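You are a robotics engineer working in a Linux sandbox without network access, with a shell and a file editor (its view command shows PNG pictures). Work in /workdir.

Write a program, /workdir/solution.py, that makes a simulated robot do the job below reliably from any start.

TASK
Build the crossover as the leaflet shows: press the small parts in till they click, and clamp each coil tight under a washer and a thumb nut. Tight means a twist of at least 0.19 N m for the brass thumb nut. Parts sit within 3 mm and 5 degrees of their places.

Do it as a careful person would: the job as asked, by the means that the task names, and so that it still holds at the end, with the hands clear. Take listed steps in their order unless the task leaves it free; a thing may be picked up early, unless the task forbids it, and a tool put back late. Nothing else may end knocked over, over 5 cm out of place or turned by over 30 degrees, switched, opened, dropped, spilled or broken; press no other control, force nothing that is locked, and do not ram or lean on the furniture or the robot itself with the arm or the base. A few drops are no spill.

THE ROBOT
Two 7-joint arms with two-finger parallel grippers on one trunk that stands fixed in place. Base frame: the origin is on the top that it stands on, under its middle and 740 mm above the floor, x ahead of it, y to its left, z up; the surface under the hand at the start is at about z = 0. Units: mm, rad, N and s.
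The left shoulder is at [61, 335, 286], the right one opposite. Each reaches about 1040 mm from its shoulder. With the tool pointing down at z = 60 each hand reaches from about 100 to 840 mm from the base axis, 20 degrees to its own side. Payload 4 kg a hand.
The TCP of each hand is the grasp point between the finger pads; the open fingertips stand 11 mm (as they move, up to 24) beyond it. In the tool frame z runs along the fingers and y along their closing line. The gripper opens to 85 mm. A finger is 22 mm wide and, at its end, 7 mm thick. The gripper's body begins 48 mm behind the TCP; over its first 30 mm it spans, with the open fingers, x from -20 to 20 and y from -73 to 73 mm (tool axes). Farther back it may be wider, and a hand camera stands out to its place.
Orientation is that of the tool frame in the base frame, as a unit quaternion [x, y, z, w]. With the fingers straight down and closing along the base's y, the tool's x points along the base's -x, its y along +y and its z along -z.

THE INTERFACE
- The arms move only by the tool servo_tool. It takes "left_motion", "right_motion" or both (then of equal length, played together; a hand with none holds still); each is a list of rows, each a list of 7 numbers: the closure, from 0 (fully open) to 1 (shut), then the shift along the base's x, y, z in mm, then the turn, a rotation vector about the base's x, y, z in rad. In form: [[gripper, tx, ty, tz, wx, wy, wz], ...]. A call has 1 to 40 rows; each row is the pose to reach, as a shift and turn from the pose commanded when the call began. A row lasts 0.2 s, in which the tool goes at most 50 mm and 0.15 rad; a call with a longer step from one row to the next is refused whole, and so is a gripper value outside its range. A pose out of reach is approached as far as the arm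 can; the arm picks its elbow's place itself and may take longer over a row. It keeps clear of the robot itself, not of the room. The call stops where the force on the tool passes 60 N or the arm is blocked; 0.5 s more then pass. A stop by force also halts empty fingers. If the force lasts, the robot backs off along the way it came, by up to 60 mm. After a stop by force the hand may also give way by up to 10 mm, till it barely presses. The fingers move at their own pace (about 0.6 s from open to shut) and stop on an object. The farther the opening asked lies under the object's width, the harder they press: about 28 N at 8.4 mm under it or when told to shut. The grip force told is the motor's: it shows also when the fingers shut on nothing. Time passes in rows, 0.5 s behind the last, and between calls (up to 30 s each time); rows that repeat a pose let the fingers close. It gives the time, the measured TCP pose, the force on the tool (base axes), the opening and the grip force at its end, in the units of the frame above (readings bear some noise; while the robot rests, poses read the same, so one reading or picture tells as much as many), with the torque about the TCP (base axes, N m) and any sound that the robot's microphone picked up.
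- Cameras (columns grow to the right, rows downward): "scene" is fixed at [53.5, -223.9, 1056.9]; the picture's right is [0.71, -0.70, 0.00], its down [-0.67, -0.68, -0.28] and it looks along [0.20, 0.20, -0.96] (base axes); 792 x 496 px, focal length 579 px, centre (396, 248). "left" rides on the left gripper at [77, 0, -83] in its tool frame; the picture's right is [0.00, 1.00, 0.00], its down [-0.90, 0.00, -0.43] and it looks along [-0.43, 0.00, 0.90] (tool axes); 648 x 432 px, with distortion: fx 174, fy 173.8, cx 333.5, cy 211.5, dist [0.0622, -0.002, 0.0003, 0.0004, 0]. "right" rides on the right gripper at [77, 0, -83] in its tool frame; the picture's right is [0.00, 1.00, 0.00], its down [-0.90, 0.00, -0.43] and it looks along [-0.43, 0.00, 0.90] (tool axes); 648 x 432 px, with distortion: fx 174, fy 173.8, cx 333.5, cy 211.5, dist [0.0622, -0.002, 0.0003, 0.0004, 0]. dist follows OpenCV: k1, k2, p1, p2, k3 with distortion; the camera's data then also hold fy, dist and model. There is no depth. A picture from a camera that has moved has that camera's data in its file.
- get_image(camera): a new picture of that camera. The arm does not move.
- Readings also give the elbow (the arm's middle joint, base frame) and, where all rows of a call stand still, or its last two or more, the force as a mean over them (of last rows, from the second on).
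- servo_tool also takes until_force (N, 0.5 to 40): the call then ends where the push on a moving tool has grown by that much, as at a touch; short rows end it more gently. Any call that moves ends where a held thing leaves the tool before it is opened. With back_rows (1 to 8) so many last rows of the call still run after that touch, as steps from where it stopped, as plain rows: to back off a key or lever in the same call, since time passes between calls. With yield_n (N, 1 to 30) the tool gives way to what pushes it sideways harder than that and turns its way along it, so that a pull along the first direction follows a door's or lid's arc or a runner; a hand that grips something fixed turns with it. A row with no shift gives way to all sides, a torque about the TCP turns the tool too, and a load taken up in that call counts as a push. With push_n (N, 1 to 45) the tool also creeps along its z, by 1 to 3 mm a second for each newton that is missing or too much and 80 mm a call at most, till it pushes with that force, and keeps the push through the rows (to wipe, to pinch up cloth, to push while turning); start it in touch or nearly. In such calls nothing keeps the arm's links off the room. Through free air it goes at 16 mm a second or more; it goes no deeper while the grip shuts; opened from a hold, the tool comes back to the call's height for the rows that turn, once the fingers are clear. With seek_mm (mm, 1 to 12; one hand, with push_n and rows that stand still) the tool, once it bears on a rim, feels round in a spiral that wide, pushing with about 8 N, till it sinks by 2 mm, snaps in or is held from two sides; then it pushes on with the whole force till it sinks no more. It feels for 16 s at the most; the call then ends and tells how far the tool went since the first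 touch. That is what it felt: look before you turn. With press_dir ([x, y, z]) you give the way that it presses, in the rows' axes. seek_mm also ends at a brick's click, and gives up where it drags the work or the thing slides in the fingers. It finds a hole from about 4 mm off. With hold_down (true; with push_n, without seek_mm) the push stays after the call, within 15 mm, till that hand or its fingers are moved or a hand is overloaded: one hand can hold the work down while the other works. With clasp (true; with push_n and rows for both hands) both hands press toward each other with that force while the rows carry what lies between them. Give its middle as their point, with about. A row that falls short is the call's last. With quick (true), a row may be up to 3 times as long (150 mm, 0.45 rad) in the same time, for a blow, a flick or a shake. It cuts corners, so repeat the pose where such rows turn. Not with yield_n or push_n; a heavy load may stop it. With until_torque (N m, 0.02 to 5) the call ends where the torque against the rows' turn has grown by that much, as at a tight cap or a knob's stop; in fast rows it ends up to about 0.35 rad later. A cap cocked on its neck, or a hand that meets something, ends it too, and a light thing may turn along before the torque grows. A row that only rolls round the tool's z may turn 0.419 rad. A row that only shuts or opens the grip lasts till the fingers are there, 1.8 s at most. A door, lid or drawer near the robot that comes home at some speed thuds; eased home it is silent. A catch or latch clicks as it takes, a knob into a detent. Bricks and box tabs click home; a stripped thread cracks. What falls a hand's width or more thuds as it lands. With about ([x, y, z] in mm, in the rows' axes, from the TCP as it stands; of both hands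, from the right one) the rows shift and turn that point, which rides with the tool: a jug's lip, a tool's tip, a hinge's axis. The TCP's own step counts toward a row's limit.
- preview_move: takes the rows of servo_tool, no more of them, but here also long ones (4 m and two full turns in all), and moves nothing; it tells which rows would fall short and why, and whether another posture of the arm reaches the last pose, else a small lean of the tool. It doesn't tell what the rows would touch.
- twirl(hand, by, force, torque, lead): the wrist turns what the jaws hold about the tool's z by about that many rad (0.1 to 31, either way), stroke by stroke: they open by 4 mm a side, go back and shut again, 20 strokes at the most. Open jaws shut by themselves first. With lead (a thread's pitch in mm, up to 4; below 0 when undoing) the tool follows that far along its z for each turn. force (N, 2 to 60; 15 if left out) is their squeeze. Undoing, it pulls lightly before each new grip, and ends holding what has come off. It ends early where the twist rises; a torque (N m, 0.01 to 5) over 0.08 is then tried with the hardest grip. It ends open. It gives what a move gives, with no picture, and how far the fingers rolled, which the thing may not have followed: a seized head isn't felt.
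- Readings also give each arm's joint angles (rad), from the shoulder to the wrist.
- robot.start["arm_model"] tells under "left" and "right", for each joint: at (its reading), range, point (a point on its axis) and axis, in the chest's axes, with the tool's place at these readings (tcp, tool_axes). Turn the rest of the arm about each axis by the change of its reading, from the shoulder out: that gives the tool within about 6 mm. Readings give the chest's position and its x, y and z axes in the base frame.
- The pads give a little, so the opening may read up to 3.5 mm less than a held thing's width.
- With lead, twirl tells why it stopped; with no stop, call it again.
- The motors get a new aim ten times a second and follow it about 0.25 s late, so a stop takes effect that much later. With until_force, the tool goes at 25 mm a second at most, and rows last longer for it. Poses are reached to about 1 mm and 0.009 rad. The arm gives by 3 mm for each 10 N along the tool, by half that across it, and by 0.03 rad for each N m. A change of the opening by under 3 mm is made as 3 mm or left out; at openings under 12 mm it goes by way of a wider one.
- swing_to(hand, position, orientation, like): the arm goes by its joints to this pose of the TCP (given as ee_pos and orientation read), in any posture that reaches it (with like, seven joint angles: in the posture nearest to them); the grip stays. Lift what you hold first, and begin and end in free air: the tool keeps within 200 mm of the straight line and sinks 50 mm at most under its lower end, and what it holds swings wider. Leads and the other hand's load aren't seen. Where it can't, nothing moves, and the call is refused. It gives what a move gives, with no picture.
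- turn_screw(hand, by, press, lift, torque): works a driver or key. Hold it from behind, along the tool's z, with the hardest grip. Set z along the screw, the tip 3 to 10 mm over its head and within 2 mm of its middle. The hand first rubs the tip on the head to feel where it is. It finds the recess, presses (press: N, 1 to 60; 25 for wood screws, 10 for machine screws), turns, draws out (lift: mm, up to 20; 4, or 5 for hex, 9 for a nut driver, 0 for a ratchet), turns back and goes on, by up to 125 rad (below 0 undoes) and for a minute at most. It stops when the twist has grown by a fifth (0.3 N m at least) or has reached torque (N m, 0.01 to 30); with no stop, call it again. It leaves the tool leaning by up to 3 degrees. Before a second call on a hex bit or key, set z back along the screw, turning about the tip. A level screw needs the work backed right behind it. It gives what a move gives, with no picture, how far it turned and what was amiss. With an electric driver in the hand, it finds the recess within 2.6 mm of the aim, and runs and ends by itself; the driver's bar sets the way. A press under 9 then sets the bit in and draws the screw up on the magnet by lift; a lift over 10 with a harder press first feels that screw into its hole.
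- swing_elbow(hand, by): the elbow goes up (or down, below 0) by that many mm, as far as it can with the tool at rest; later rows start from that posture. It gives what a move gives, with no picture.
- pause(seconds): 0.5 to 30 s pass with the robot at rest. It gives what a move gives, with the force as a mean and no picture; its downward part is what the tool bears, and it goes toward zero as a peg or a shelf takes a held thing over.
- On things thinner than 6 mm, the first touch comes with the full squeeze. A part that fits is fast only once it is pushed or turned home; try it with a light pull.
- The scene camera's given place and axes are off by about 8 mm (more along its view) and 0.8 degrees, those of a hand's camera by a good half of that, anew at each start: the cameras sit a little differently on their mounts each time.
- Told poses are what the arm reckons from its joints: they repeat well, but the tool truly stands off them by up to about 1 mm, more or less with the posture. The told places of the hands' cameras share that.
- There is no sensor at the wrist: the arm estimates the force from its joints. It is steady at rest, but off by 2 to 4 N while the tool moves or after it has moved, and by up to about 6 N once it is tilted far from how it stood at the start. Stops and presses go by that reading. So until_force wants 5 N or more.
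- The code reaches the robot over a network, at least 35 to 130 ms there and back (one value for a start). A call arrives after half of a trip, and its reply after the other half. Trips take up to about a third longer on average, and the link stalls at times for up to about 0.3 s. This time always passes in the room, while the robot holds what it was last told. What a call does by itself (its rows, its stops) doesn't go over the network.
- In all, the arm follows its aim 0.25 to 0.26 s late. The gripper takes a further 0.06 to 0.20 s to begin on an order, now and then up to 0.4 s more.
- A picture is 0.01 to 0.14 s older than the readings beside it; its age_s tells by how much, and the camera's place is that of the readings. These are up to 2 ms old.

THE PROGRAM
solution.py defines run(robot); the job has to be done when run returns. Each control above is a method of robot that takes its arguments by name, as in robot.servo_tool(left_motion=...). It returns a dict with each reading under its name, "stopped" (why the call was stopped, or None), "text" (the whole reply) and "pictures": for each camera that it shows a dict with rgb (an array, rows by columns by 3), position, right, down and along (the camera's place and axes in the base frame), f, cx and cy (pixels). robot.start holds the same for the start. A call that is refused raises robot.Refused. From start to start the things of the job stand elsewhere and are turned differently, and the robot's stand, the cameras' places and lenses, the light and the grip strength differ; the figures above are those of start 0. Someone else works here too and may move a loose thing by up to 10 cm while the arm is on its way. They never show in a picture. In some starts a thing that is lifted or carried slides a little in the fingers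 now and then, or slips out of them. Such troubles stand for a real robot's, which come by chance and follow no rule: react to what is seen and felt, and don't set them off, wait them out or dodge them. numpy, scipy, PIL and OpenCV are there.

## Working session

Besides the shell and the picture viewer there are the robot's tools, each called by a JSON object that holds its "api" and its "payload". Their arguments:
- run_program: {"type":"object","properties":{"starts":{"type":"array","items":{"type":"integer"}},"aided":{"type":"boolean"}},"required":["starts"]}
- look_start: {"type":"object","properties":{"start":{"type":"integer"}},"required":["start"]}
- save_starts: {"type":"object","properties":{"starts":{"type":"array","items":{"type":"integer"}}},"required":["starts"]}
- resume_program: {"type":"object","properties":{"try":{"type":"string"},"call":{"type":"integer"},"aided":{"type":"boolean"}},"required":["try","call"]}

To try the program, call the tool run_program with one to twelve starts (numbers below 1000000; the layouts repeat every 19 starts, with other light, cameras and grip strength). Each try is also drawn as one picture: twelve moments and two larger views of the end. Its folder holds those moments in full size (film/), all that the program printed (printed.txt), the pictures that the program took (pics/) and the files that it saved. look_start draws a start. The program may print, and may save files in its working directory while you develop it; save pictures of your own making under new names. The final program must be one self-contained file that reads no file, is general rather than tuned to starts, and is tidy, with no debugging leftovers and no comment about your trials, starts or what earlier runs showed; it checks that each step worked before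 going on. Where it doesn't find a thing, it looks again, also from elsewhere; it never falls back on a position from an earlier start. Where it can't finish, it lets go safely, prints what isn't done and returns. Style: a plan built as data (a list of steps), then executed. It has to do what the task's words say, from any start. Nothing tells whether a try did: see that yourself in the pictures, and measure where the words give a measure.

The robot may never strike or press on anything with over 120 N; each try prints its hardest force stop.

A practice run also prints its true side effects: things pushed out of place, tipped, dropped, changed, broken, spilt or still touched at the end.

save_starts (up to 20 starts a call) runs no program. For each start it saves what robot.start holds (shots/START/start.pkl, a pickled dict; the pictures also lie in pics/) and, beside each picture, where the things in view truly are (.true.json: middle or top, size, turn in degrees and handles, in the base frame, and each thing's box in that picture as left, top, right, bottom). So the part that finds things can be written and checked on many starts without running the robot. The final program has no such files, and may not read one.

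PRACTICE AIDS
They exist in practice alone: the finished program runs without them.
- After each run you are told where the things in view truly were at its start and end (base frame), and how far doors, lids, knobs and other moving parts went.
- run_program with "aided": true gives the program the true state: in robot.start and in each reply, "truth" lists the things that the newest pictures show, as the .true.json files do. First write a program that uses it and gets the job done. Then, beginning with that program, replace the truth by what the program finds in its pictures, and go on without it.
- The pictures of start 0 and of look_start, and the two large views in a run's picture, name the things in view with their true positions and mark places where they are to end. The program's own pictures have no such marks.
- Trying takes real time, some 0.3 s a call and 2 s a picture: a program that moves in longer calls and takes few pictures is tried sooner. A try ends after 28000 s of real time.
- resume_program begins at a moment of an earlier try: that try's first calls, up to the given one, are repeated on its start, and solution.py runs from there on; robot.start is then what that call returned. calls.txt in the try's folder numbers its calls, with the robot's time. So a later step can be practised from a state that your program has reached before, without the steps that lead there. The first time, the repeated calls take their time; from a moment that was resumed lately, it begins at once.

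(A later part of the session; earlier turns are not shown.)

{"api": "run_program", "payload": {"starts": [19,20,21,22,23,24,25,26,27,28,29,30], "aided": true}}

```text
start 19: the program ran to its end; ended at 1401 s after 576 calls; force stops 0; side effects: none; picture: runs/024_start19/film.png
truly, at the start (base frame, mm): large copper coil middle [207.0, 44.0, 13.0], turned 41.0 degrees; nylon clamp washer middle [429.0, 192.0, 4.0], turned -27.0 degrees; small copper coil middle [531.0, 335.0, 10.0], turned 8.0 degrees; nylon clamp washer middle [197.0, 178.0, 4.0], turned -165.0 degrees; brass thumb nut middle [485.0, 184.0, 8.0], turned 79.0 degrees; brass thumb nut middle [311.0, 302.0, 8.0], turned 37.0 degrees; red capacitor middle [482.0, -258.0, 25.0], turned -42.0 degrees; yellow capacitor middle [265.0, -360.0, 10.0], turned -149.0 degrees; blue capacitor middle [543.0, -306.0, 8.0], turned -144.0 degrees; cartridge fuse middle [226.0, -199.0, 6.0], turned -132.0 degrees; ceramic resistor middle [410.0, -376.0, 7.0], turned -151.0 degrees; ceramic resistor middle [131.0, -104.0, 7.0], turned -11.0 degrees; terminal plug middle [241.0, -134.0, 8.0], turned -97.0 degrees; terminal plug middle [416.0, -154.0, 8.0], turned 99.0 degrees; leaflet middle [640.0, 27.0, 133.0], turned -89.0 degrees; crossover board middle [390.0, 20.0, 27.0], turned -90.0 degrees
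truly, at the end (base frame, mm): large copper coil middle [207.0, 44.0, 13.0], turned 41.0 degrees; nylon clamp washer middle [429.0, 192.0, 4.0], turned -27.0 degrees; small copper coil middle [531.0, 335.0, 10.0], turned 8.0 degrees; nylon clamp washer middle [197.0, 178.0, 4.0], turned -165.0 degrees; brass thumb nut middle [485.0, 184.0, 8.0], turned 79.0 degrees; brass thumb nut middle [311.0, 302.0, 8.0], turned 37.0 degrees; red capacitor middle [432.0, 20.0, 31.0], turned 98.0 degrees; yellow capacitor middle [386.0, 12.0, 31.0], turned 99.0 degrees; blue capacitor middle [345.0, 7.0, 31.0], turned -82.0 degrees; cartridge fuse middle [329.0, -80.0, 31.0], turned 98.0 degrees; ceramic resistor middle [342.0, 86.0, 31.0], turned -82.0 degrees; ceramic resistor middle [374.0, -72.0, 30.0], turned 98.0 degrees; terminal plug middle [262.0, -17.0, 8.0], turned 0.0 degrees; terminal plug middle [416.0, -154.0, 8.0], turned 99.0 degrees; deflector board middle [340.0, -544.0, 50.0], turned 0.0 degrees; long divider middle [390.0, -508.0, 50.0], turned 0.0 degrees
R2: the resistor doesn't click in
R2: there is no way to bring the resistor to R2
IN: the terminal plug doesn't find its way in
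IN: the terminal plug doesn't find its way in
IN: the terminal plug doesn't click in
IN: the terminal plug slipped out of the fingers
IN: the fingers met something on the way down to the terminal plug
IN: the fingers met something on the way down to the terminal plug
IN: the fingers met something on the way down to the terminal plug
IN: the fingers met something on the way down to the terminal plug
IN: the fingers met something on the way down to the terminal plug
IN: the fingers met something on the way down to the terminal plug
Stopped: the terminal plug could not be fitted
Not done: terminal plug at IN
Not done: terminal plug at OUT
Not done: large coil at left stud
Not done: small coil at right stud
Not done: washer at left stud
Not done: washer at right stud
Not done: thumb nut at left stud
Not done: thumb nut at right stud
real 1980 s; sim 1401.1

start 20: the program ran to its end; ended at 921 s after 524 calls; force stops 0; side effects: none; picture: runs/024_start20/film.png
truly, at the start (base frame, mm): large copper coil middle [573.0, 322.0, 13.0], turned 1.0 degrees; nylon clamp washer middle [283.0, 225.0, 4.0], turned -77.0 degrees; small copper coil middle [181.0, 238.0, 10.0], turned 122.0 degrees; nylon clamp washer middle [245.0, 38.0, 4.0], turned -25.0 degrees; brass thumb nut middle [395.0, 264.0, 8.0], turned -106.0 degrees; brass thumb nut middle [319.0, 292.0, 8.0], turned 85.0 degrees; red capacitor middle [306.0, -364.0, 13.0], turned -52.0 degrees; yellow capacitor middle [396.0, -314.0, 22.0], turned -177.0 degrees; blue capacitor middle [210.0, -73.0, 8.0], turned 83.0 degrees; cartridge fuse middle [169.0, 91.0, 6.0], turned 129.0 degrees; ceramic resistor middle [369.0, -387.0, 7.0], turned -100.0 degrees; ceramic resistor middle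 [172.0, -183.0, 7.0], turned -140.0 degrees; terminal plug middle [172.0, -283.0, 8.0], turned -18.0 degrees; terminal plug middle [250.0, -107.0, 8.0], turned 179.0 degrees; leaflet middle [633.0, 0.0, 133.0], turned -90.0 degrees; spine board middle [390.0, -436.0, 50.0], turned 0.0 degrees
truly, at the end (base frame, mm): large copper coil middle [573.0, 322.0, 13.0], turned 1.0 degrees; nylon clamp washer middle [283.0, 225.0, 4.0], turned -77.0 degrees; small copper coil middle [181.0, 238.0, 10.0], turned 122.0 degrees; nylon clamp washer middle [245.0, 38.0, 4.0], turned -25.0 degrees; brass thumb nut middle [395.0, 264.0, 8.0], turned -106.0 degrees; brass thumb nut middle [319.0, 292.0, 8.0], turned 85.0 degrees; red capacitor middle [219.0, -20.0, 13.0], turned 179.0 degrees; yellow capacitor middle [416.0, 20.0, 32.0], turned -90.0 degrees; blue capacitor middle [375.0, 20.0, 27.0], turned 90.0 degrees; cartridge fuse middle [169.0, 91.0, 6.0], turned 129.0 degrees; ceramic resistor middle [369.0, -387.0, 7.0], turned -100.0 degrees; ceramic resistor middle [172.0, -183.0, 7.0], turned -140.0 degrees; terminal plug middle [172.0, -283.0, 8.0], turned -18.0 degrees; terminal plug middle [250.0, -107.0, 8.0], turned 179.0 degrees; deflector board middle [340.0, -544.0, 50.0], turned 0.0 degrees; long divider middle [390.0, -508.0, 50.0], turned 0.0 degrees
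15 uF: the red capacitor doesn't lie down in its clip
15 uF: the red capacitor doesn't lie down in its clip
15 uF: the red capacitor doesn't lie down in its clip
15 uF: the red capacitor doesn't lie down in its clip
15 uF: the red capacitor doesn't lie down in its clip
15 uF: the red capacitor doesn't lie down in its clip
15 uF: the red capacitor doesn't lie down in its clip
15 uF: the red capacitor doesn't lie down in its clip
15 uF: the red capacitor doesn't lie down in its clip
15 uF: the red capacitor doesn't lie down in its clip
15 uF: the red capacitor doesn't lie down in its clip
Stopped: the red capacitor could not be fitted
Not done: red capacitor at 15 uF
Not done: resistor at R1
Not done: resistor at R2
Not done: fuse at 2 A
Not done: terminal plug at IN
Not done: terminal plug at OUT
Not done: large coil at left stud
Not done: small coil at right stud
Not done: washer at left stud
Not done: washer at right stud
Not done: thumb nut at left stud
Not done: thumb nut at right stud
real 1522 s; sim 921.1

start 21: the program ran to its end; ended at 3652 s after 1313 calls; force stops 0; side effects: none; picture: runs/024_start21/film.png
truly, at the start (base frame, mm): large copper coil middle [429.0, 313.0, 13.0], turned -39.0 degrees; nylon clamp washer middle [200.0, 248.0, 4.0], turned 100.0 degrees; small copper coil middle [563.0, 438.0, 10.0], turned -21.0 degrees; nylon clamp washer middle [266.0, 404.0, 4.0], turned -149.0 degrees; brass thumb nut middle [319.0, 371.0, 8.0], turned 130.0 degrees; brass thumb nut middle [204.0, 316.0, 8.0], turned 74.0 degrees; red capacitor middle [395.0, -23.0, 13.0], turned 1.0 degrees; yellow capacitor middle [217.0, -163.0, 10.0], turned 170.0 degrees; blue capacitor middle [262.0, 158.0, 8.0], turned 18.0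 degrees; cartridge fuse middle [201.0, -42.0, 6.0], turned 19.0 degrees; ceramic resistor middle [574.0, -242.0, 7.0], turned -167.0 degrees; ceramic resistor middle [262.0, -288.0, 7.0], turned 128.0 degrees; terminal plug middle [334.0, -273.0, 8.0], turned -109.0 degrees; terminal plug middle [612.0, -104.0, 8.0], turned 47.0 degrees; leaflet middle [627.0, 155.0, 133.0], turned -91.0 degrees; spine board middle [390.0, -336.0, 50.0], turned 0.0 degrees
truly, at the end (base frame, mm): large copper coil middle [428.0, 200.0, 25.0], turned -62.0 degrees; nylon clamp washer middle [428.0, 200.0, 42.0], turned 172.0 degrees; small copper coil middle [435.0, 38.0, 22.0], turned -89.0 degrees; nylon clamp washer middle [434.0, 38.0, 36.0], turned -149.0 degrees; brass thumb nut middle [428.0, 200.0, 56.0], turned 12.0 degrees; brass thumb nut middle [261.0, 120.0, 8.0], turned -90.0 degrees; red capacitor middle [448.0, 120.0, 29.0], turned -90.0 degrees; yellow capacitor middle [402.0, 120.0, 26.0], turned 91.0 degrees; blue capacitor middle [361.0, 119.0, 24.0], turned 90.0 degrees; cartridge fuse middle [332.0, 39.0, 22.0], turned 90.0 degrees; ceramic resistor middle [369.0, 200.0, 24.0], turned 90.0 degrees; ceramic resistor middle [378.0, 38.0, 24.0], turned -90.0 degrees; terminal plug middle [326.0, 200.0, 26.0], turned -90.0 degrees; terminal plug middle [323.0, 120.0, 26.0], turned -90.0 degrees; mortised side panel middle [390.0, -670.0, 8.0], turned -90.0 degrees; deflector board middle [340.0, -444.0, 50.0], turned 0.0 degrees
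left stud: the thumb nut doesn't come tight
left stud: the thumb nut doesn't find its way in
left stud: the thumb nut doesn't find its way in
left stud: the thumb nut doesn't find its way in
left stud: the thumb nut doesn't find its way in
left stud: the thumb nut doesn't find its way in
left stud: the thumb nut doesn't find its way in
left stud: the thumb nut doesn't find its way in
left stud: the thumb nut doesn't find its way in
left stud: the thumb nut doesn't find its way in
left stud: the thumb nut doesn't find its way in
left stud: the thumb nut doesn't find its way in
Stopped: the thumb nut could not be fitted
Not done: thumb nut at left stud
Not done: thumb nut at right stud
real 5245 s; sim 3652.2

start 22: the program ran to its end; ended at 655 s after 338 calls; force stops 0; side effects: none; picture: runs/024_start22/film.png
truly, at the start (base frame, mm): large copper coil middle [499.0, 393.0, 13.0], turned -94.0 degrees; nylon clamp washer middle [461.0, 17.0, 4.0], turned 84.0 degrees; small copper coil middle [321.0, 242.0, 10.0], turned -39.0 degrees; nylon clamp washer middle [317.0, 403.0, 4.0], turned -49.0 degrees; brass thumb nut middle [149.0, 258.0, 8.0], turned 72.0 degrees; brass thumb nut middle [403.0, 336.0, 8.0], turned -141.0 degrees; red capacitor middle [431.0, -85.0, 13.0], turned -177.0 degrees; yellow capacitor middle [217.0, 79.0, 10.0], turned 40.0 degrees; blue capacitor middle [287.0, -176.0, 20.0], turned 117.0 degrees; cartridge fuse middle [458.0, 181.0, 6.0], turned 124.0 degrees; ceramic resistor middle [391.0, -306.0, 7.0], turned -10.0 degrees; ceramic resistor middle [164.0, -35.0, 7.0], turned -21.0 degrees; terminal plug middle [128.0, -250.0, 8.0], turned -109.0 degrees; terminal plug middle [566.0, -181.0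, 8.0], turned 120.0 degrees; leaflet middle [589.0, 70.0, 133.0], turned -90.0 degrees; crossover board middle [340.0, 70.0, 27.0], turned -90.0 degrees
truly, at the end (base frame, mm): large copper coil middle [499.0, 393.0, 13.0], turned -94.0 degrees; nylon clamp washer middle [461.0, 17.0, 4.0], turned 84.0 degrees; small copper coil middle [321.0, 242.0, 10.0], turned -39.0 degrees; nylon clamp washer middle [317.0, 403.0, 4.0], turned -49.0 degrees; brass thumb nut middle [149.0, 258.0, 8.0], turned 72.0 degrees; brass thumb nut middle [403.0, 336.0, 8.0], turned -141.0 degrees; red capacitor middle [398.0, 70.0, 29.0], turned 90.0 degrees; yellow capacitor middle [352.0, 70.0, 26.0], turned 90.0 degrees; blue capacitor middle [311.0, 71.0, 24.0], turned -90.0 degrees; cartridge fuse middle [282.0, -12.0, 22.0], turned 90.0 degrees; ceramic resistor middle [328.0, -12.0, 24.0], turned -90.0 degrees; ceramic resistor middle [319.0, 150.0, 24.0], turned -90.0 degrees; terminal plug middle [128.0, -250.0, 8.0], turned -109.0 degrees; terminal plug middle [276.0, 150.0, 26.0], turned -90.0 degrees; deflector board middle [290.0, -494.0, 50.0], turned 0.0 degrees; beech brace post middle [410.0, -494.0, 50.0], turned 90.0 degrees
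OUT: there is no safe way to take the terminal plug
OUT: there is no safe way to take the terminal plug
OUT: there is no safe way to take the terminal plug
OUT: there is no safe way to take the terminal plug
OUT: there is no safe way to take the terminal plug
OUT: there is no safe way to take the terminal plug
OUT: there is no safe way to take the terminal plug
OUT: there is no safe way to take the terminal plug
OUT: there is no safe way to take the terminal plug
OUT: there is no safe way to take the terminal plug
OUT: there is no safe way to take the terminal plug
OUT: there is no safe way to take the terminal plug
Stopped: the terminal plug could not be fitted
Not done: terminal plug at OUT
Not done: large coil at left stud
Not done: small coil at right stud
Not done: washer at left stud
Not done: washer at right stud
Not done: thumb nut at left stud
Not done: thumb nut at right stud
real 1005 s; sim 654.8

start 23: the program did not end by itself; ended at 118 s after 59 calls; force stops 0; side effects: none; picture: runs/024_start23/film.png
truly, at the start (base frame, mm): large copper coil middle [333.0, 247.0, 13.0], turned 89.0 degrees; nylon clamp washer middle [432.0, 355.0, 4.0], turned -145.0 degrees; small copper coil middle [321.0, 337.0, 10.0], turned -169.0 degrees; nylon clamp washer middle [471.0, 306.0, 4.0], turned -2.0 degrees; brass thumb nut middle [267.0, -25.0, 8.0], turned 23.0 degrees; brass thumb nut middle [408.0, 199.0, 8.0], turned -81.0 degrees; red capacitor middle [543.0, -326.0, 13.0], turned 84.0 degrees; yellow capacitor middle [206.0, -135.0, 10.0], turned -76.0 degrees; blue capacitor middle [573.0, -282.0, 8.0], turned 170.0 degrees; cartridge fuse middle [186.0, -264.0, 6.0], turned -7.0 degrees; ceramic resistor middle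 [478.0, -145.0, 7.0], turned -99.0 degrees; ceramic resistor middle [523.0, -243.0, 7.0], turned -97.0 degrees; terminal plug middle [389.0, -139.0, 8.0], turned 149.0 degrees; terminal plug middle [561.0, -394.0, 8.0], turned 122.0 degrees; spine board middle [390.0, -436.0, 50.0], turned 0.0 degrees; end board middle [390.0, -472.0, 50.0], turned 0.0 degrees
truly, at the end (base frame, mm): large copper coil middle [333.0, 247.0, 13.0], turned 89.0 degrees; small copper coil middle [321.0, 337.0, 10.0], turned -169.0 degrees; brass thumb nut middle [267.0, -25.0, 8.0], turned 23.0 degrees; brass thumb nut middle [408.0, 199.0, 8.0], turned -81.0 degrees; red capacitor middle [543.0, -326.0, 13.0], turned 84.0 degrees; yellow capacitor middle [206.0, -135.0, 10.0], turned -76.0 degrees; blue capacitor middle [573.0, -282.0, 8.0], turned 170.0 degrees; cartridge fuse middle [186.0, -264.0, 6.0], turned -7.0 degrees; ceramic resistor middle [478.0, -145.0, 7.0], turned -99.0 degrees; ceramic resistor middle [523.0, -243.0, 7.0], turned -97.0 degrees; terminal plug middle [389.0, -139.0, 8.0], turned 149.0 degrees; terminal plug middle [561.0, -394.0, 8.0], turned 122.0 degrees; crossover board middle [390.0, 20.0, 27.0], turned -90.0 degrees; leaflet middle [639.0, 29.0, 133.0], turned -89.0 degrees; deflector board middle [340.0, -544.0, 50.0], turned 0.0 degrees; long divider middle [390.0, -508.0, 50.0], turned 0.0 degrees

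start 24: the program ran to its end; ended at 945 s after 422 calls; force stops 0; side effects: none; picture: runs/024_start24/film.png
truly, at the start (base frame, mm): large copper coil middle [239.0, 112.0, 13.0], turned -73.0 degrees; nylon clamp washer middle [232.0, 201.0, 4.0], turned 65.0 degrees; small copper coil middle [151.0, 332.0, 10.0], turned -115.0 degrees; nylon clamp washer middle [605.0, 296.0, 4.0], turned 127.0 degrees; brass thumb nut middle [259.0, 292.0, 8.0], turned 76.0 degrees; brass thumb nut middle [233.0, 346.0, 8.0], turned -163.0 degrees; red capacitor middle [258.0, 3.0, 13.0], turned -120.0 degrees; yellow capacitor middle [445.0, -274.0, 22.0], turned 83.0 degrees; blue capacitor middle [537.0, -302.0, 8.0], turned -156.0 degrees; cartridge fuse middle [355.0, -318.0, 18.0], turned -2.0 degrees; ceramic resistor middle [147.0, -219.0, 7.0], turned 135.0 degrees; ceramic resistor middle [221.0, -254.0, 7.0], turned 110.0 degrees; terminal plug middle [303.0, -373.0, 8.0], turned -42.0 degrees; terminal plug middle [246.0, -121.0, 8.0], turned -89.0 degrees; leaflet middle [617.0, 40.0, 133.0], turned -89.0 degrees; crossover board middle [390.0, 20.0, 27.0], turned -90.0 degrees
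truly, at the end (base frame, mm): large copper coil middle [239.0, 112.0, 13.0], turned -73.0 degrees; nylon clamp washer middle [232.0, 201.0, 4.0], turned 65.0 degrees; small copper coil middle [151.0, 332.0, 10.0], turned -115.0 degrees; nylon clamp washer middle [605.0, 296.0, 4.0], turned 127.0 degrees; brass thumb nut middle [259.0, 292.0, 8.0], turned 76.0 degrees; brass thumb nut middle [233.0, 346.0, 8.0], turned -163.0 degrees; red capacitor middle [428.0, 21.0, 32.0], turned -83.0 degrees; yellow capacitor middle [383.0, 15.0, 34.0], turned 97.0 degrees; blue capacitor middle [342.0, 11.0, 35.0], turned -83.0 degrees; cartridge fuse middle [323.0, -74.0, 37.0], turned 97.0 degrees; ceramic resistor middle [369.0, -69.0, 34.0], turned 97.0 degrees; ceramic resistor middle [341.0, 90.0, 34.0], turned -83.0 degrees; terminal plug middle [298.0, 86.0, 41.0], turned -83.0 degrees; deflector board middle [340.0, -544.0, 50.0], turned 0.0 degrees; long divider middle [390.0, -508.0, 50.0], turned 0.0 degrees; beech brace post middle [460.0, -544.0, 50.0], turned 90.0 degrees
IN: the terminal plug slipped out of the fingers
OUT: the terminal plug doesn't click in
OUT: the terminal plug slipped out of the fingers
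OUT: no terminal plug is to be seen
OUT: there is no safe way to take the terminal plug
OUT: there is no safe way to take the terminal plug
OUT: there is no safe way to take the terminal plug
OUT: there is no safe way to take the terminal plug
OUT: there is no safe way to take the terminal plug
OUT: there is no safe way to take the terminal plug
OUT: there is no safe way to take the terminal plug
Stopped: the terminal plug could not be fitted
Not done: terminal plug at OUT
Not done: large coil at left stud
Not done: small coil at right stud
Not done: washer at left stud
Not done: washer at right stud
Not done: thumb nut at left stud
Not done: thumb nut at right stud
real 1391 s; sim 945.3

start 25: the program did not end by itself; ended at 203 s after 75 calls; force stops 0; side effects: none; picture: runs/024_start25/film.png
truly, at the start (base frame, mm): large copper coil middle [403.0, 394.0, 13.0], turned 5.0 degrees; nylon clamp washer middle [419.0, 318.0, 4.0], turned -166.0 degrees; small copper coil middle [296.0, 310.0, 10.0], turned -159.0 degrees; nylon clamp washer middle [246.0, -20.0, 4.0], turned 83.0 degrees; brass thumb nut middle [109.0, 227.0, 8.0], turned 145.0 degrees; brass thumb nut middle [299.0, 189.0, 8.0], turned 138.0 degrees; red capacitor middle [470.0, -370.0, 13.0], turned 65.0 degrees; yellow capacitor middle [462.0, -273.0, 22.0], turned 139.0 degrees; blue capacitor middle [248.0, -72.0, 8.0], turned -62.0 degrees; cartridge fuse middle [338.0, -249.0, 18.0], turned -165.0 degrees; ceramic resistor middle [211.0, -336.0, 7.0], turned 92.0 degrees; ceramic resistor middle [246.0, -150.0, 7.0], turned 93.0 degrees; terminal plug middle [181.0, -180.0, 8.0], turned 4.0 degrees; terminal plug middle [296.0, -345.0, 8.0], turned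 -53.0 degrees; leaflet middle [617.0, 39.0, 133.0], turned -87.0 degrees; spine board middle [390.0, -436.0, 50.0], turned 0.0 degrees
truly, at the end (base frame, mm): large copper coil middle [403.0, 394.0, 13.0], turned 5.0 degrees; nylon clamp washer middle [419.0, 318.0, 4.0], turned -166.0 degrees; small copper coil middle [296.0, 310.0, 10.0], turned -159.0 degrees; nylon clamp washer middle [246.0, -20.0, 4.0], turned 83.0 degrees; brass thumb nut middle [109.0, 227.0, 8.0], turned 145.0 degrees; brass thumb nut middle [299.0, 189.0, 8.0], turned 138.0 degrees; red capacitor middle [470.0, -370.0, 13.0], turned 65.0 degrees; yellow capacitor middle [462.0, -273.0, 22.0], turned 139.0 degrees; blue capacitor middle [248.0, -72.0, 8.0], turned -62.0 degrees; cartridge fuse middle [338.0, -249.0, 18.0], turned -165.0 degrees; ceramic resistor middle [211.0, -336.0, 7.0], turned 92.0 degrees; ceramic resistor middle [246.0, -150.0, 7.0], turned 93.0 degrees; terminal plug middle [181.0, -180.0, 8.0], turned 4.0 degrees; terminal plug middle [296.0, -345.0, 8.0], turned -53.0 degrees; crossover board middle [390.0, 20.0, 27.0], turned -90.0 degrees; scrap tray middle [472.0, 645.0, 14.0], turned -90.0 degrees

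start 26: the program ran to its end; ended at 1442 s after 538 calls; force stops 0; side effects: none; picture: runs/024_start26/film.png
truly, at the start (base frame, mm): large copper coil middle [252.0, 63.0, 13.0], turned -59.0 degrees; nylon clamp washer middle [305.0, 384.0, 4.0], turned -145.0 degrees; small copper coil middle [309.0, 201.0, 10.0], turned 149.0 degrees; nylon clamp washer middle [177.0, 325.0, 4.0], turned 163.0 degrees; brass thumb nut middle [474.0, 316.0, 8.0], turned -99.0 degrees; brass thumb nut middle [449.0, 215.0, 8.0], turned 137.0 degrees; red capacitor middle [430.0, -355.0, 13.0], turned 150.0 degrees; yellow capacitor middle [479.0, -285.0, 22.0], turned -94.0 degrees; blue capacitor middle [447.0, -224.0, 20.0], turned 179.0 degrees; cartridge fuse middle [374.0, -144.0, 6.0], turned -117.0 degrees; ceramic resistor middle [173.0, -313.0, 7.0], turned 20.0 degrees; ceramic resistor middle [76.0, -130.0, 7.0], turned 88.0 degrees; terminal plug middle [574.0, -372.0, 8.0], turned 48.0 degrees; terminal plug middle [604.0, -231.0, 8.0], turned 131.0 degrees; leaflet middle [635.0, 32.0, 133.0], turned -92.0 degrees; crossover board middle [390.0, 20.0, 27.0], turned -90.0 degrees
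truly, at the end (base frame, mm): large copper coil middle [429.0, 99.0, 25.0], turned -146.0 degrees; nylon clamp washer middle [429.0, 100.0, 42.0], turned -56.0 degrees; small copper coil middle [434.0, -63.0, 22.0], turned 127.0 degrees; nylon clamp washer middle [434.0, -62.0, 36.0], turned -175.0 degrees; brass thumb nut middle [434.0, -62.0, 47.0], turned 34.0 degrees; brass thumb nut middle [428.0, 100.0, 53.0], turned 44.0 degrees; red capacitor middle [448.0, 21.0, 29.0], turned 90.0 degrees; yellow capacitor middle [402.0, 20.0, 26.0], turned -90.0 degrees; blue capacitor middle [361.0, 21.0, 24.0], turned -90.0 degrees; cartridge fuse middle [332.0, -62.0, 22.0], turned -90.0 degrees; ceramic resistor middle [378.0, -62.0, 24.0], turned -90.0 degrees; ceramic resistor middle [369.0, 100.0, 25.0], turned -90.0 degrees; terminal plug middle [323.0, 20.0, 26.0], turned -90.0 degrees; terminal plug middle [326.0, 100.0, 26.0], turned -90.0 degrees; deflector board middle [340.0, -544.0, 50.0], turned 0.0 degrees; long divider middle [390.0, -508.0, 50.0], turned 0.0 degrees
R2: the left hand fell short
The crossover is built.
real 2444 s; sim 1441.6

start 27: the program did not end by itself; ended at 142 s after 58 calls; force stops 0; side effects: none; picture: runs/024_start27/film.png
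truly, at the start (base frame, mm): nylon clamp washer middle [223.0, 174.0, 4.0], turned -174.0 degrees; small copper coil middle [249.0, 340.0, 10.0], turned -86.0 degrees; nylon clamp washer middle [195.0, 39.0, 4.0], turned 41.0 degrees; brass thumb nut middle [319.0, 405.0, 8.0], turned 159.0 degrees; brass thumb nut middle [166.0, 196.0, 8.0], turned -149.0 degrees; red capacitor middle [408.0, -388.0, 13.0], turned -2.0 degrees; yellow capacitor middle [209.0, -354.0, 10.0], turned 88.0 degrees; blue capacitor middle [496.0, -309.0, 8.0], turned -114.0 degrees; cartridge fuse middle [233.0, 17.0, 6.0], turned 51.0 degrees; ceramic resistor middle [179.0, -148.0, 7.0], turned -99.0 degrees; ceramic resistor middle [477.0, -169.0, 7.0], turned 149.0 degrees; terminal plug middle [117.0, -4.0, 8.0], turned -143.0 degrees; terminal plug middle [255.0, -363.0, 8.0], turned -105.0 degrees; leaflet middle [568.0, 95.0, 133.0], turned -99.0 degrees; beech brace post middle [410.0, -544.0, 50.0], turned 90.0 degrees; spine board middle [340.0, -436.0, 50.0], turned 0.0 degrees
truly, at the end (base frame, mm): large copper coil middle [94.0, 65.0, 13.0], turned -164.0 degrees; nylon clamp washer middle [223.0, 174.0, 4.0], turned -174.0 degrees; small copper coil middle [249.0, 340.0, 10.0], turned -86.0 degrees; nylon clamp washer middle [195.0, 39.0, 4.0], turned 41.0 degrees; brass thumb nut middle [319.0, 405.0, 8.0], turned 159.0 degrees; brass thumb nut middle [166.0, 196.0, 8.0], turned -149.0 degrees; red capacitor middle [408.0, -388.0, 13.0], turned -2.0 degrees; yellow capacitor middle [209.0, -354.0, 10.0], turned 88.0 degrees; blue capacitor middle [496.0, -309.0, 8.0], turned -114.0 degrees; cartridge fuse middle [233.0, 17.0, 6.0], turned 51.0 degrees; ceramic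 resistor middle [179.0, -148.0, 7.0], turned -99.0 degrees; ceramic resistor middle [477.0, -169.0, 7.0], turned 149.0 degrees; terminal plug middle [117.0, -4.0, 8.0], turned -143.0 degrees; terminal plug middle [255.0, -363.0, 8.0], turned -105.0 degrees; crossover board middle [340.0, 20.0, 27.0], turned -90.0 degrees; leaflet middle [568.0, 95.0, 133.0], turned -99.0 degrees

start 28: the program ran to its end; ended at 1158 s after 491 calls; force stops 0; side effects: xo plug1 is still touched; picture: runs/024_start28/film.png
truly, at the start (base frame, mm): large copper coil middle [316.0, 241.0, 13.0], turned 82.0 degrees; nylon clamp washer middle [192.0, 218.0, 4.0], turned 82.0 degrees; small copper coil middle [221.0, 363.0, 10.0], turned 2.0 degrees; nylon clamp washer middle [439.0, 311.0, 4.0], turned -7.0 degrees; brass thumb nut middle [471.0, 419.0, 8.0], turned -116.0 degrees; brass thumb nut middle [189.0, 60.0, 8.0], turned 25.0 degrees; red capacitor middle [257.0, -92.0, 13.0], turned 90.0 degrees; yellow capacitor middle [197.0, -56.0, 10.0], turned -92.0 degrees; blue capacitor middle [346.0, -182.0, 20.0], turned 95.0 degrees; cartridge fuse middle [469.0, -74.0, 6.0], turned 99.0 degrees; ceramic resistor middle [321.0, -311.0, 7.0], turned -66.0 degrees; ceramic resistor middle [521.0, -237.0, 7.0], turned 126.0 degrees; terminal plug middle [380.0, -321.0, 8.0], turned -60.0 degrees; terminal plug middle [603.0, -277.0, 8.0], turned 126.0 degrees; spine board middle [340.0, -386.0, 50.0], turned 0.0 degrees; leaflet middle [594.0, 46.0, 133.0], turned -90.0 degrees
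truly, at the end (base frame, mm): large copper coil middle [316.0, 241.0, 13.0], turned 82.0 degrees; nylon clamp washer middle [192.0, 218.0, 4.0], turned 82.0 degrees; small copper coil middle [221.0, 363.0, 10.0], turned 2.0 degrees; nylon clamp washer middle [439.0, 311.0, 4.0], turned -7.0 degrees; brass thumb nut middle [471.0, 419.0, 8.0], turned -116.0 degrees; brass thumb nut middle [189.0, 60.0, 8.0], turned 25.0 degrees; red capacitor middle [398.0, 71.0, 29.0], turned 90.0 degrees; yellow capacitor middle [352.0, 70.0, 26.0], turned -90.0 degrees; blue capacitor middle [311.0, 71.0, 24.0], turned -90.0 degrees; cartridge fuse middle [282.0, -11.0, 22.0], turned -90.0 degrees; ceramic resistor middle [328.0, -12.0, 24.0], turned -90.0 degrees; ceramic resistor middle [319.0, 151.0, 24.0], turned 90.0 degrees; terminal plug middle [212.0, 114.0, 58.0], turned -29.0 degrees; terminal plug middle [603.0, -277.0, 8.0], turned 126.0 degrees; crossover board middle [340.0, 70.0, 27.0], turned -90.0 degrees; deflector board middle [290.0, -494.0, 50.0], turned 0.0 degrees
15 uF: the red capacitor doesn't lie down in its clip
R2: the resistor doesn't click in
IN: the terminal plug doesn't find its way in
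IN: the terminal plug doesn't click in
IN: there is no way to bring the terminal plug to IN
IN: there is no room to lay the terminal plug down
IN: there is no room to lay the terminal plug down
IN: there is no room to lay the terminal plug down
IN: there is no room to lay the terminal plug down
IN: there is no room to lay the terminal plug down
IN: there is no room to lay the terminal plug down
IN: there is no room to lay the terminal plug down
Stopped: the terminal plug could not be fitted
there is no room to lay the terminal plug down
Not done: terminal plug at IN
Not done: terminal plug at OUT
Not done: large coil at left stud
Not done: small coil at right stud
Not done: washer at left stud
Not done: washer at right stud
Not done: thumb nut at left stud
Not done: thumb nut at right stud
real 1837 s; sim 1157.7

start 29: the program ran to its end; ended at 1344 s after 516 calls; force stops 0; side effects: none; picture: runs/024_start29/film.png
truly, at the start (base frame, mm): large copper coil middle [482.0, 283.0, 13.0], turned -178.0 degrees; nylon clamp washer middle [309.0, 249.0, 4.0], turned 41.0 degrees; small copper coil middle [265.0, 148.0, 10.0], turned 66.0 degrees; nylon clamp washer middle [270.0, 356.0, 4.0], turned -45.0 degrees; brass thumb nut middle [405.0, 266.0, 8.0], turned -67.0 degrees; brass thumb nut middle [357.0, 180.0, 8.0], turned 31.0 degrees; red capacitor middle [409.0, -313.0, 25.0], turned 22.0 degrees; yellow capacitor middle [311.0, -288.0, 22.0], turned 166.0 degrees; blue capacitor middle [252.0, -419.0, 8.0], turned 24.0 degrees; cartridge fuse middle [161.0, -45.0, 6.0], turned 105.0 degrees; ceramic resistor middle [563.0, -376.0, 7.0], turned -11.0 degrees; ceramic resistor middle [357.0, -419.0, 7.0], turned -138.0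 degrees; terminal plug middle [199.0, -197.0, 8.0], turned 28.0 degrees; terminal plug middle [175.0, -338.0, 8.0], turned 123.0 degrees; leaflet middle [567.0, -24.0, 133.0], turned -87.0 degrees; crossover board middle [340.0, -30.0, 27.0], turned -90.0 degrees
truly, at the end (base frame, mm): large copper coil middle [379.0, 50.0, 25.0], turned 137.0 degrees; nylon clamp washer middle [379.0, 50.0, 42.0], turned 40.0 degrees; small copper coil middle [384.0, -112.0, 22.0], turned 65.0 degrees; nylon clamp washer middle [384.0, -112.0, 36.0], turned 44.0 degrees; brass thumb nut middle [384.0, -112.0, 47.0], turned 63.0 degrees; brass thumb nut middle [378.0, 50.0, 53.0], turned -66.0 degrees; red capacitor middle [398.0, -29.0, 29.0], turned 90.0 degrees; yellow capacitor middle [352.0, -30.0, 26.0], turned -90.0 degrees; blue capacitor middle [311.0, -31.0, 24.0], turned -90.0 degrees; cartridge fuse middle [282.0, -111.0, 22.0], turned 90.0 degrees; ceramic resistor middle [328.0, -112.0, 24.0], turned -90.0 degrees; ceramic resistor middle [319.0, 50.0, 24.0], turned -90.0 degrees; terminal plug middle [273.0, -30.0, 26.0], turned -90.0 degrees; terminal plug middle [276.0, 50.0, 26.0], turned -90.0 degrees; deflector board middle [290.0, -594.0, 50.0], turned 0.0 degrees; tall thumb nut middle [399.0, 782.0, 79.0], turned -90.0 degrees
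The crossover is built.
real 2522 s; sim 1343.6

start 30: the program ran to its end; ended at 369 s after 178 calls; force stops 0; side effects: xo resistor1 is still touched; picture: runs/024_start30/film.png
truly, at the start (base frame, mm): large copper coil middle [251.0, 324.0, 13.0], turned 31.0 degrees; nylon clamp washer middle [150.0, 48.0, 4.0], turned -59.0 degrees; small copper coil middle [429.0, 459.0, 10.0], turned -15.0 degrees; brass thumb nut middle [353.0, 319.0, 8.0], turned 51.0 degrees; brass thumb nut middle [176.0, 232.0, 8.0], turned -105.0 degrees; red capacitor middle [512.0, -237.0, 13.0], turned 103.0 degrees; yellow capacitor middle [281.0, -226.0, 22.0], turned 173.0 degrees; blue capacitor middle [185.0, 95.0, 8.0], turned 179.0 degrees; cartridge fuse middle [299.0, -337.0, 6.0], turned -11.0 degrees; ceramic resistor middle [169.0, -29.0, 7.0], turned 51.0 degrees; ceramic resistor middle [128.0, -229.0, 7.0], turned -161.0 degrees; terminal plug middle [136.0, -159.0, 8.0], turned -38.0 degrees; terminal plug middle [78.0, -23.0, 8.0], turned 122.0 degrees; leaflet middle [579.0, 34.0, 133.0], turned -93.0 degrees; spine board middle [340.0, -386.0, 50.0], turned 0.0 degrees; crossover board middle [340.0, 70.0, 27.0], turned -90.0 degrees
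truly, at the end (base frame, mm): large copper coil middle [251.0, 324.0, 13.0], turned 31.0 degrees; nylon clamp washer middle [150.0, 48.0, 4.0], turned -59.0 degrees; small copper coil middle [429.0, 459.0, 10.0], turned -15.0 degrees; nylon clamp washer middle [48.0, 238.0, 4.0], turned -32.0 degrees; brass thumb nut middle [353.0, 319.0, 8.0], turned 51.0 degrees; brass thumb nut middle [176.0, 232.0, 8.0], turned -105.0 degrees; red capacitor middle [398.0, 71.0, 29.0], turned -90.0 degrees; yellow capacitor middle [352.0, 70.0, 26.0], turned 90.0 degrees; blue capacitor middle [311.0, 70.0, 24.0], turned 90.0 degrees; ceramic resistor middle [322.0, 150.0, 56.0], turned 90.0 degrees; ceramic resistor middle [128.0, -229.0, 7.0], turned -161.0 degrees; terminal plug middle [136.0, -159.0, 8.0], turned -38.0 degrees; terminal plug middle [78.0, -23.0, 8.0], turned 122.0 degrees; crossover board middle [340.0, 70.0, 27.0], turned -90.0 degrees; leaflet middle [579.0, 34.0, 133.0], turned -93.0 degrees; scrap tray middle [422.0, 695.0, 14.0], turned -90.0 degrees
R1: the resistor doesn't find its way in
R1: there is no room to lay the resistor down
R1: there is no room to lay the resistor down
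R1: there is no room to lay the resistor down
R1: there is no room to lay the resistor down
R1: there is no room to lay the resistor down
R1: there is no room to lay the resistor down
R1: there is no room to lay the resistor down
R1: there is no room to lay the resistor down
R1: there is no room to lay the resistor down
R1: there is no room to lay the resistor down
R1: there is no room to lay the resistor down
Stopped: the resistor could not be fitted
there is no room to lay the resistor down
Not done: resistor at R1
Not done: resistor at R2
Not done: fuse at 2 A
Not done: terminal plug at IN
Not done: terminal plug at OUT
Not done: large coil at left stud
Not done: small coil at right stud
Not done: washer at left stud
Not done: washer at right stud
Not done: thumb nut at left stud
Not done: thumb nut at right stud
real 762 s; sim 369.2
```

```bash
cd /workdir; for s in 23 25 27; do echo == $s; cat runs/024_start$s/printed.txt; ls runs/024_start$s; tail -n 3 runs/024_start$s/calls.txt | cut -c1-200;  tail -n 3 runs/024_start$s/trace.txt | cut -c1-200; done; grep -h "UPDATE" runs/024_start*/trace.txt | awk '$2>3' | cut -c1-100; free -m
```

```text
== 23
calls.txt
film
film.png
pics
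printed.txt
solution.py
trace.txt
57 115.4 s get_image
58 117.7 s swing_to
59 117.8 s get_image
54 111.8 [1.4] l swing<drive<travel<look_over<survey None  -> [388.6  232.3  159.6   -1.44  -0.1   -0.  ] j7 -2.1 w 85.3 F [0.1, -0.7, 1.3] Tz 0.07   
56 115.3 [2.5] l swing<drive<travel<look_over<survey None  -> [516.2  257.1  160.    -2.25  -0.1    0.  ] j7 -1.2 w 85.3 F [-0.8, 0.7, 0.0] Tz 0.04   
58 117.7 [1.7] l swing<drive<travel<look_over<survey None  -> [396.6   66.6  160.    -2.25  -0.1    0.  ] j7 -1.7 w 85.3 F [-0.2, 0.4, -0.8] Tz 0.1   
== 25
calls.txt
film
film.png
pics
printed.txt
solution.py
trace.txt
73 168.3 s swing_to
74 173.2 s swing_to
75 203.2 s get_image
72 163.4 [2.1] l swing<drive<park<look_over<survey None  -> [309.7  642.9  334.2   -2.25  -0.    -0.  ] j7 0.0 w 85.3 F [-1.1, -0.4, 0.9] Tz 0.07   
73 168.3 [4.1] r swing<drive<travel<look_over<survey None  -> [ 458.1  -281.9   214.8    -1.7    -0.01   -0.04] j7 1.4 w 85.3 F [0.3, -0.5, 1.3] Tz -0.03   
74 173.2 [17.3] r swing<drive<travel<look_over<survey None  -> [215.1   -0.3  109.7    0.64  -0.1    0.  ] j7 2.7 w 85.3 F [0.5, -0.5, 1.8] Tz 0.06   
== 27
calls.txt
film
film.png
pics
printed.txt
solution.py
trace.txt
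56 139.5 s get_image
57 141.9 s swing_to
58 142.0 s get_image
53 134.2 [7.2] l swing<drive<travel<look_over<survey None  -> [384.9  259.5  159.5   -0.64  -0.1   -0.  ] j7 -2.7 w 85.3 F [-2.5, -1.4, -0.3] Tz -0.11   
55 139.5 [3.8] l swing<drive<travel<look_over<survey None  -> [467.7  256.1  159.5   -2.24  -0.1    0.  ] j7 -1.2 w 85.3 F [-2.3, 0.5, 0.9] Tz -0.26   
57 141.9 [1.9] l swing<drive<travel<look_over<survey None  -> [347.6   66.3  159.3   -2.24  -0.1    0.  ] j7 -1.8 w 85.3 F [-1.9, 0.0, -1.4] Tz -0.1   
    UPDATE 10 7.9s  
    UPDATE 10 7.3s  
    UPDATE 10 26.0s  
    UPDATE 5 7.3s [] {'thumb nut': 1}
    UPDATE 5 5.7s ['thumb nut new[398. 187.  24.]'] 
    UPDATE 5 7.0s [] {'thumb nut': 1}
    UPDATE 5 5.8s [] {'thumb nut': 1}
    UPDATE 5 8.2s [] {'thumb nut': 1}
    UPDATE 5 7.0s [] {'thumb nut': 1}
    UPDATE 5 7.5s [] {'thumb nut': 1}
    UPDATE 5 5.4s [] {'thumb nut': 1}
    UPDATE 5 8.1s [] {'thumb nut': 1}
    UPDATE 5 7.2s [] {'thumb nut': 1}
    UPDATE 5 8.2s [] {'thumb nut': 1}
    UPDATE 5 7.3s [] {'thumb nut': 1}
    UPDATE 5 9.4s [] {'thumb nut': 1}
    UPDATE 5 7.7s [] {'thumb nut': 1}
    UPDATE 5 8.1s [] {'thumb nut': 1}
    UPDATE 5 6.4s [] {'thumb nut': 1}
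    UPDATE 5 8.1s [] {'thumb nut': 1}
    UPDATE 5 6.7s [] {'thumb nut': 1}
    UPDATE 5 8.2s [] {'thumb nut': 1}
    UPDATE 5 6.6s [] {'thumb nut': 1}
    UPDATE 5 8.5s [] {'thumb nut': 1}
    UPDATE 5 7.5s [] {'thumb nut': 1}
    UPDATE 5 8.1s [] {'thumb nut': 1}
    UPDATE 5 7.0s [] {'thumb nut': 1}
    UPDATE 5 8.5s [] {'thumb nut': 1}
    UPDATE 5 7.1s [] {'thumb nut': 1}
    UPDATE 5 6.8s [] {'thumb nut': 1}
    UPDATE 5 5.7s [] {'thumb nut': 1}
    UPDATE 5 7.0s [] {'thumb nut': 1}
    UPDATE 5 6.4s [] {'thumb nut': 1}
    UPDATE 5 6.4s [] {'thumb nut': 1}
    UPDATE 5 4.6s [] {'thumb nut': 1}
    UPDATE 5 7.2s [] {'thumb nut': 1}
    UPDATE 5 5.6s [] {'thumb nut': 1}
    UPDATE 9 8.9s  
    UPDATE 10 8.0s  
    UPDATE 5 8.8s [] {'terminal plug': 1}
    UPDATE 5 7.3s [] {'terminal plug': 1}
    UPDATE 5 8.8s [] {'terminal plug': 1}
    UPDATE 5 6.1s [] {'terminal plug': 1}
    UPDATE 5 10.1s ['terminal plug new[ 335. -121.   16.]'] 
    UPDATE 10 19.6s  {'washer': 1}
    UPDATE 10 9.2s  
    UPDATE 9 18.7s  
    UPDATE 4 4.4s [] {'resistor': 1}
    UPDATE 5 7.1s ['resistor new[ 523. -233.    6.]'] 
    UPDATE 9 10.3s  
    UPDATE 9 18.6s  
               total        used        free      shared  buff/cache   available
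Mem:            3984         335        3699          13         147        3649
Swap:              0           0           0
```

```bash
cd /workdir && cat > t22.py <<'E'
import sys,re,glob,numpy as np
pre=sys.argv[1]; G={}
for f in sorted(glob.glob(f'runs/{pre}_*/trace.txt')):
    n=0;g=None
    for l in open(f):
        m=re.match(r'(\d+) ',l)
        if m: n=int(m[1])
        m=re.match(r'\s+(GRIPPED|CARRIED) (.*?) \[(.*?)\] \[(.*?)\] true\[(.*?)\] tilt (\d+)',l)
        if not m: continue
        d,t,tr=[np.array(m[i].split(),float) for i in (3,4,5)]
        if m[1]=='GRIPPED': g=tr; G.setdefault(m[2],[]).append(np.r_[d,t[2],tr])
        elif np.any(d) or np.any(t) or np.linalg.norm(tr-g)>2 or int(m[6])>3: print(f[9:16],n,m[2],'fit',d,t[1],'| true change',(tr+d-g).round(1),'tilt',m[6],'left',tr)
np.set_printoptions(suppress=True,precision=1,linewidth=200)
for k,v in G.items(): v=np.array(v); print(f'{k:17}',len(v),v.mean(0),v.std(0))
E
python3 t22.py 024
```

```text
start19 73 blue capacitor fit [0.1 0.  0.7] 94.0 | true change [ 0.  -0.2  0.1] tilt 1 left [ 0.2 -0.6 -0.6]
start19 116 yellow capacitor fit [0. 0. 0.] 0.0 | true change [ 0.4  0.  -0.1] tilt 8 left [-0.9  0.2 -0.2]
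start19 142 red capacitor fit [-0.1  0.  -1.3] 163.0 | true change [ 0.   0.2 -0.1] tilt 0 left [-0.5  0.4  1.1]
start19 217 resistor fit [0.5 0.  1.1] -321.0 | true change [-0.4 -0.5 -0.8] tilt 0 left [-0.5 -0.7 -2.2]
start19 289 resistor fit [-1.2  0.  -1.5] 26.0 | true change [-0.2  0.5  0.5] tilt 0 left [ 0.8 -0.1  1. ]
start19 389 terminal plug fit [0. 0. 0.] 180.0 | true change [-1.2  0.7  0.2] tilt 0 left [-0.6  0.2  0.3]
start19 427 terminal plug fit [-0.5 -0.  -0.4] 137.0 | true change [-0.4 -0.1  0.9] tilt 0 left [ 0.3 -0.   0.8]
start20 72 blue capacitor fit [-0.  0.  0.] 154.0 | true change [-0.2  0.  -1.1] tilt 1 left [-0.9 -0.2 -1. ]
start20 142 red capacitor fit [ 0. -0. -2.] 210.0 | true change [-0.6  0.6 -0.1] tilt 29 left [-2.4  0.1  1.7]
start20 174 red capacitor fit [-0.   0.  -2.2] 219.0 | true change [ 0.1  0.6 -0.4] tilt 26 left [-1.   0.3  1.7]
start20 209 red capacitor fit [ 0.2 -0.   1.5] 4.0 | true change [-0.   1.4 -0.4] tilt 25 left [-0.8  0.8 -2. ]
start20 245 red capacitor fit [ 0.2 -0.   1.5] 4.0 | true change [-0.   1.1 -0.7] tilt 28 left [-1.6  0.4 -2.2]
start20 281 red capacitor fit [ 0.2 -0.   1.5] 13.0 | true change [-0.3  0.6 -0.3] tilt 29 left [-1.2  0.6 -1.8]
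start20 317 red capacitor fit [ 0.2 -0.   1.5] 13.0 | true change [-0.6  0.6 -0.4] tilt 25 left [-1.5  0.2 -2. ]
start20 354 red capacitor fit [0.2 0.  1.8] 4.0 | true change [ 0.1 -0.3 -0.1] tilt 26 left [-0.9 -0.5 -1.9]
start20 390 red capacitor fit [0. 0. 0.] 0.0 | true change [-0.5  0.8 -0.2] tilt 25 left [-2.   0.6 -0.3]
start20 426 red capacitor fit [ 0.1 -0.   1.1] 21.0 | true change [-0.8  0.5 -0.1] tilt 26 left [-2.5  0.2 -1.4]
start20 463 red capacitor fit [ 0.2 -0.   1.5] 9.0 | true change [0.1 0.8 0.2] tilt 26 left [-1.5  0.3 -1.3]
start20 498 red capacitor fit [0.1 0.  1.1] 17.0 | true change [-0.3  1.4  0. ] tilt 26 left [-1.8  0.8 -1.2]
start21 72 blue capacitor fit [-0.1 -0.  -0.4] 111.0 | true change [ 0.6  1.  -0.9] tilt 2 left [ 0.9  0.2 -0.5]
start21 134 red capacitor fit [ 0.1 -0.   1.1] 4.0 | true change [ 0.2 -0.2 -0.4] tilt 153 left [ 0.2 -0.1 -1.4]
start21 210 resistor fit [0.8 0.  1.1] -21.0 | true change [-0.1 -0.1  2.8] tilt 1 left [-0.6  0.1  1.3]
start21 244 fuse fit [0. 0. 0.] 0.0 | true change [ 0.1  0.  -0.2] tilt 13 left [-0.2  0.2 -0.2]
start21 320 terminal plug fit [ 0.4 -0.   0.8] 167.0 | true change [-0.3  0.2  1.7] tilt 1 left [0.2 0.  1.3]
start21 931 thumb nut fit [-0.1 -0.  -1. ] 94.0 | true change [-0.7  0.5 -1.3] tilt 0 left [-0.1  0.2 -0.7]
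start21 1111 thumb nut fit [-0.1  0.  -1.3] 94.0 | true change [ 0.2  0.4 -1.2] tilt 0 left [ 0.2  0.6 -0.3]
start21 1203 thumb nut fit [-0.2 -0.  -1.7] 86.0 | true change [-0.7  0.6 -1.8] tilt 0 left [ 0.1  0.5 -0.4]
start21 1294 thumb nut fit [-0.2  0.  -1.4] 111.0 | true change [-0.7  0.8 -1.1] tilt 0 left [-0.4  0.6 -0.2]
start22 138 red capacitor fit [0. 0. 0.] 0.0 | true change [0.5 1.4 0.2] tilt 134 left [-0.8  0.9  0.1]
start24 75 blue capacitor fit [ 0.1 -0.   1.3] 86.0 | true change [-1.   0.3  0.1] tilt 1 left [-0.6  0.1 -1.1]
start24 120 red capacitor fit [ 0.1 -0.   1.1] 17.0 | true change [ 0.  -0.3 -0.5] tilt 1 left [-0.7 -0.5 -1.7]
start24 209 fuse fit [0. 0. 0.] 0.0 | true change [ 0.2 -0.1 -1.3] tilt 5 left [-0.3 -0.2 -1.3]
start24 303 terminal plug fit [-0.3  0.  -0.3] 287.0 | true change [-1.4 -0.4  0.1] tilt 1 left [-0.5 -0.6  0.3]
start26 73 blue capacitor fit [ 0.  -0.   0.1] 150.0 | true change [-0.5 -0.1  0. ] tilt 1 left [0.6 0.4 0. ]
start26 214 resistor fit [0.3 0.  0.4] -120.0 | true change [1.  0.8 0.7] tilt 0 left [ 0.7  0.1 -0.6]
start26 291 terminal plug fit [-0.2 -0.  -0.2] 154.0 | true change [-0.6 -0.3  0.6] tilt 0 left [-0.  -0.3  0.5]
start26 460 washer fit [-0.2  0.  -1.4] 51.0 | true change [-0.4 -0.6  0.2] tilt 0 left [ 0.3 -0.1  1.6]
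start28 120 red capacitor fit [-0.  -0.  -2.2] 180.0 | true change [-0.6  0.4  0.1] tilt 9 left [-2.2  0.   2.1]
start28 150 red capacitor fit [ 0.  -0.  -0.9] 167.0 | true change [-0.4 -0.2 -0.1] tilt 9 left [-1.7  0.2  0.6]
start28 226 resistor fit [-0.9 -0.  -1.2] 77.0 | true change [-1.3  0.1  0.1] tilt 0 left [-0.8 -0.4 -0.1]
start28 273 resistor fit [-0.1 -0.  -0.1] -99.0 | true change [-1.  -0.2  0.1] tilt 0 left [-1.2 -0.4 -1. ]
start28 331 resistor fit [-0.  0. -0.] -94.0 | true change [-0.5  0.9 -0.2] tilt 1 left [ 0.   0.4 -0.5]
start28 357 fuse fit [0. 0. 0.] 0.0 | true change [-0.8  0.6  0.2] tilt 4 left [-1.2  0.1  0.1]
start28 398 terminal plug fit [-0.6 -0.  -0.8] 99.0 | true change [-1.   1.2  0.4] tilt 1 left [-0.8  0.3 -0.2]
start29 87 blue capacitor fit [0. 0. 0.] 0.0 | true change [-1.4  1.1 -0.9] tilt 10 left [-0.1  0.1 -0.7]
start29 140 red capacitor fit [-0.1  0.  -0.6] 129.0 | true change [-0.5  0.4 -0.8] tilt 1 left [-0.2 -0.6 -0.2]
start29 331 terminal plug fit [-0.7 -0.  -1. ] 154.0 | true change [-0.4 -1.2  1. ] tilt 0 left [ 0.5 -1.   1.4]
start30 71 blue capacitor fit [ 0.  -0.   0.1] 129.0 | true change [-0.4  0.1 -1.1] tilt 1 left [ 0.1  0.4 -1.1]
start30 120 red capacitor fit [ 0.1 -0.   1.1] 13.0 | true change [-0.4 -1.2  0.3] tilt 0 left [-0.6 -0.7 -0.8]
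start30 158 resistor fit [-2.1  0.  -2.9] -403.0 | true change [-0.8 -0.2  1.5] tilt 0 left [ 1.  -0.5  3.2]
blue capacitor    10 [-0.4  0.1 -0.1 -0.2  0.3 -0.3  0.1] [ 0.5  0.1  0.1 10.9  0.6  0.4  0.1]
yellow capacitor  10 [ 0.2  0.   0.   2.  -0.4 -0.  -0. ] [0.4 0.1 0.1 9.6 0.6 0.3 0.1]
red capacitor     23 [ 0.4  0.1  0.1 -3.6 -0.8 -0.3 -0.1] [ 0.5  0.2  0.1 11.7  0.6  0.3  0.1]
resistor          29 [-0.1  0.1 -0.1  0.7  0.3  0.  -0.6] [ 0.4  0.2  0.3 13.1  0.7  0.4  0.4]
fuse              8 [ 0.   0.   0.  -1.  -0.6 -0.2 -0. ] [0.3 0.2 0.1 1.8 0.5 0.2 0.1]
terminal plug     26 [-0.1  0.1 -0.   1.2  0.1 -0.  -0.5] [0.5 0.2 0.2 7.6 1.1 0.5 0.9]
large coil        3 [-0.1  0.  -0.   0.   0.4  0.2  0. ] [0.2 0.1 0.  0.  0.5 0.6 0. ]
small coil        3 [-0.   0.1 -0.   0.  -0.1 -0.1  0. ] [0.3 0.  0.  0.  0.7 0.1 0. ]
washer            10 [-0.1 -0.   0.   0.  -0.1  0.2 -0. ] [0.3 0.1 0.1 0.  0.5 0.5 0.1]
thumb nut         16 [-0.4  0.  -0.1  0.   0.3 -0.1 -0.4] [0.3 0.1 0.1 0.  0.3 0.4 0.1]
```

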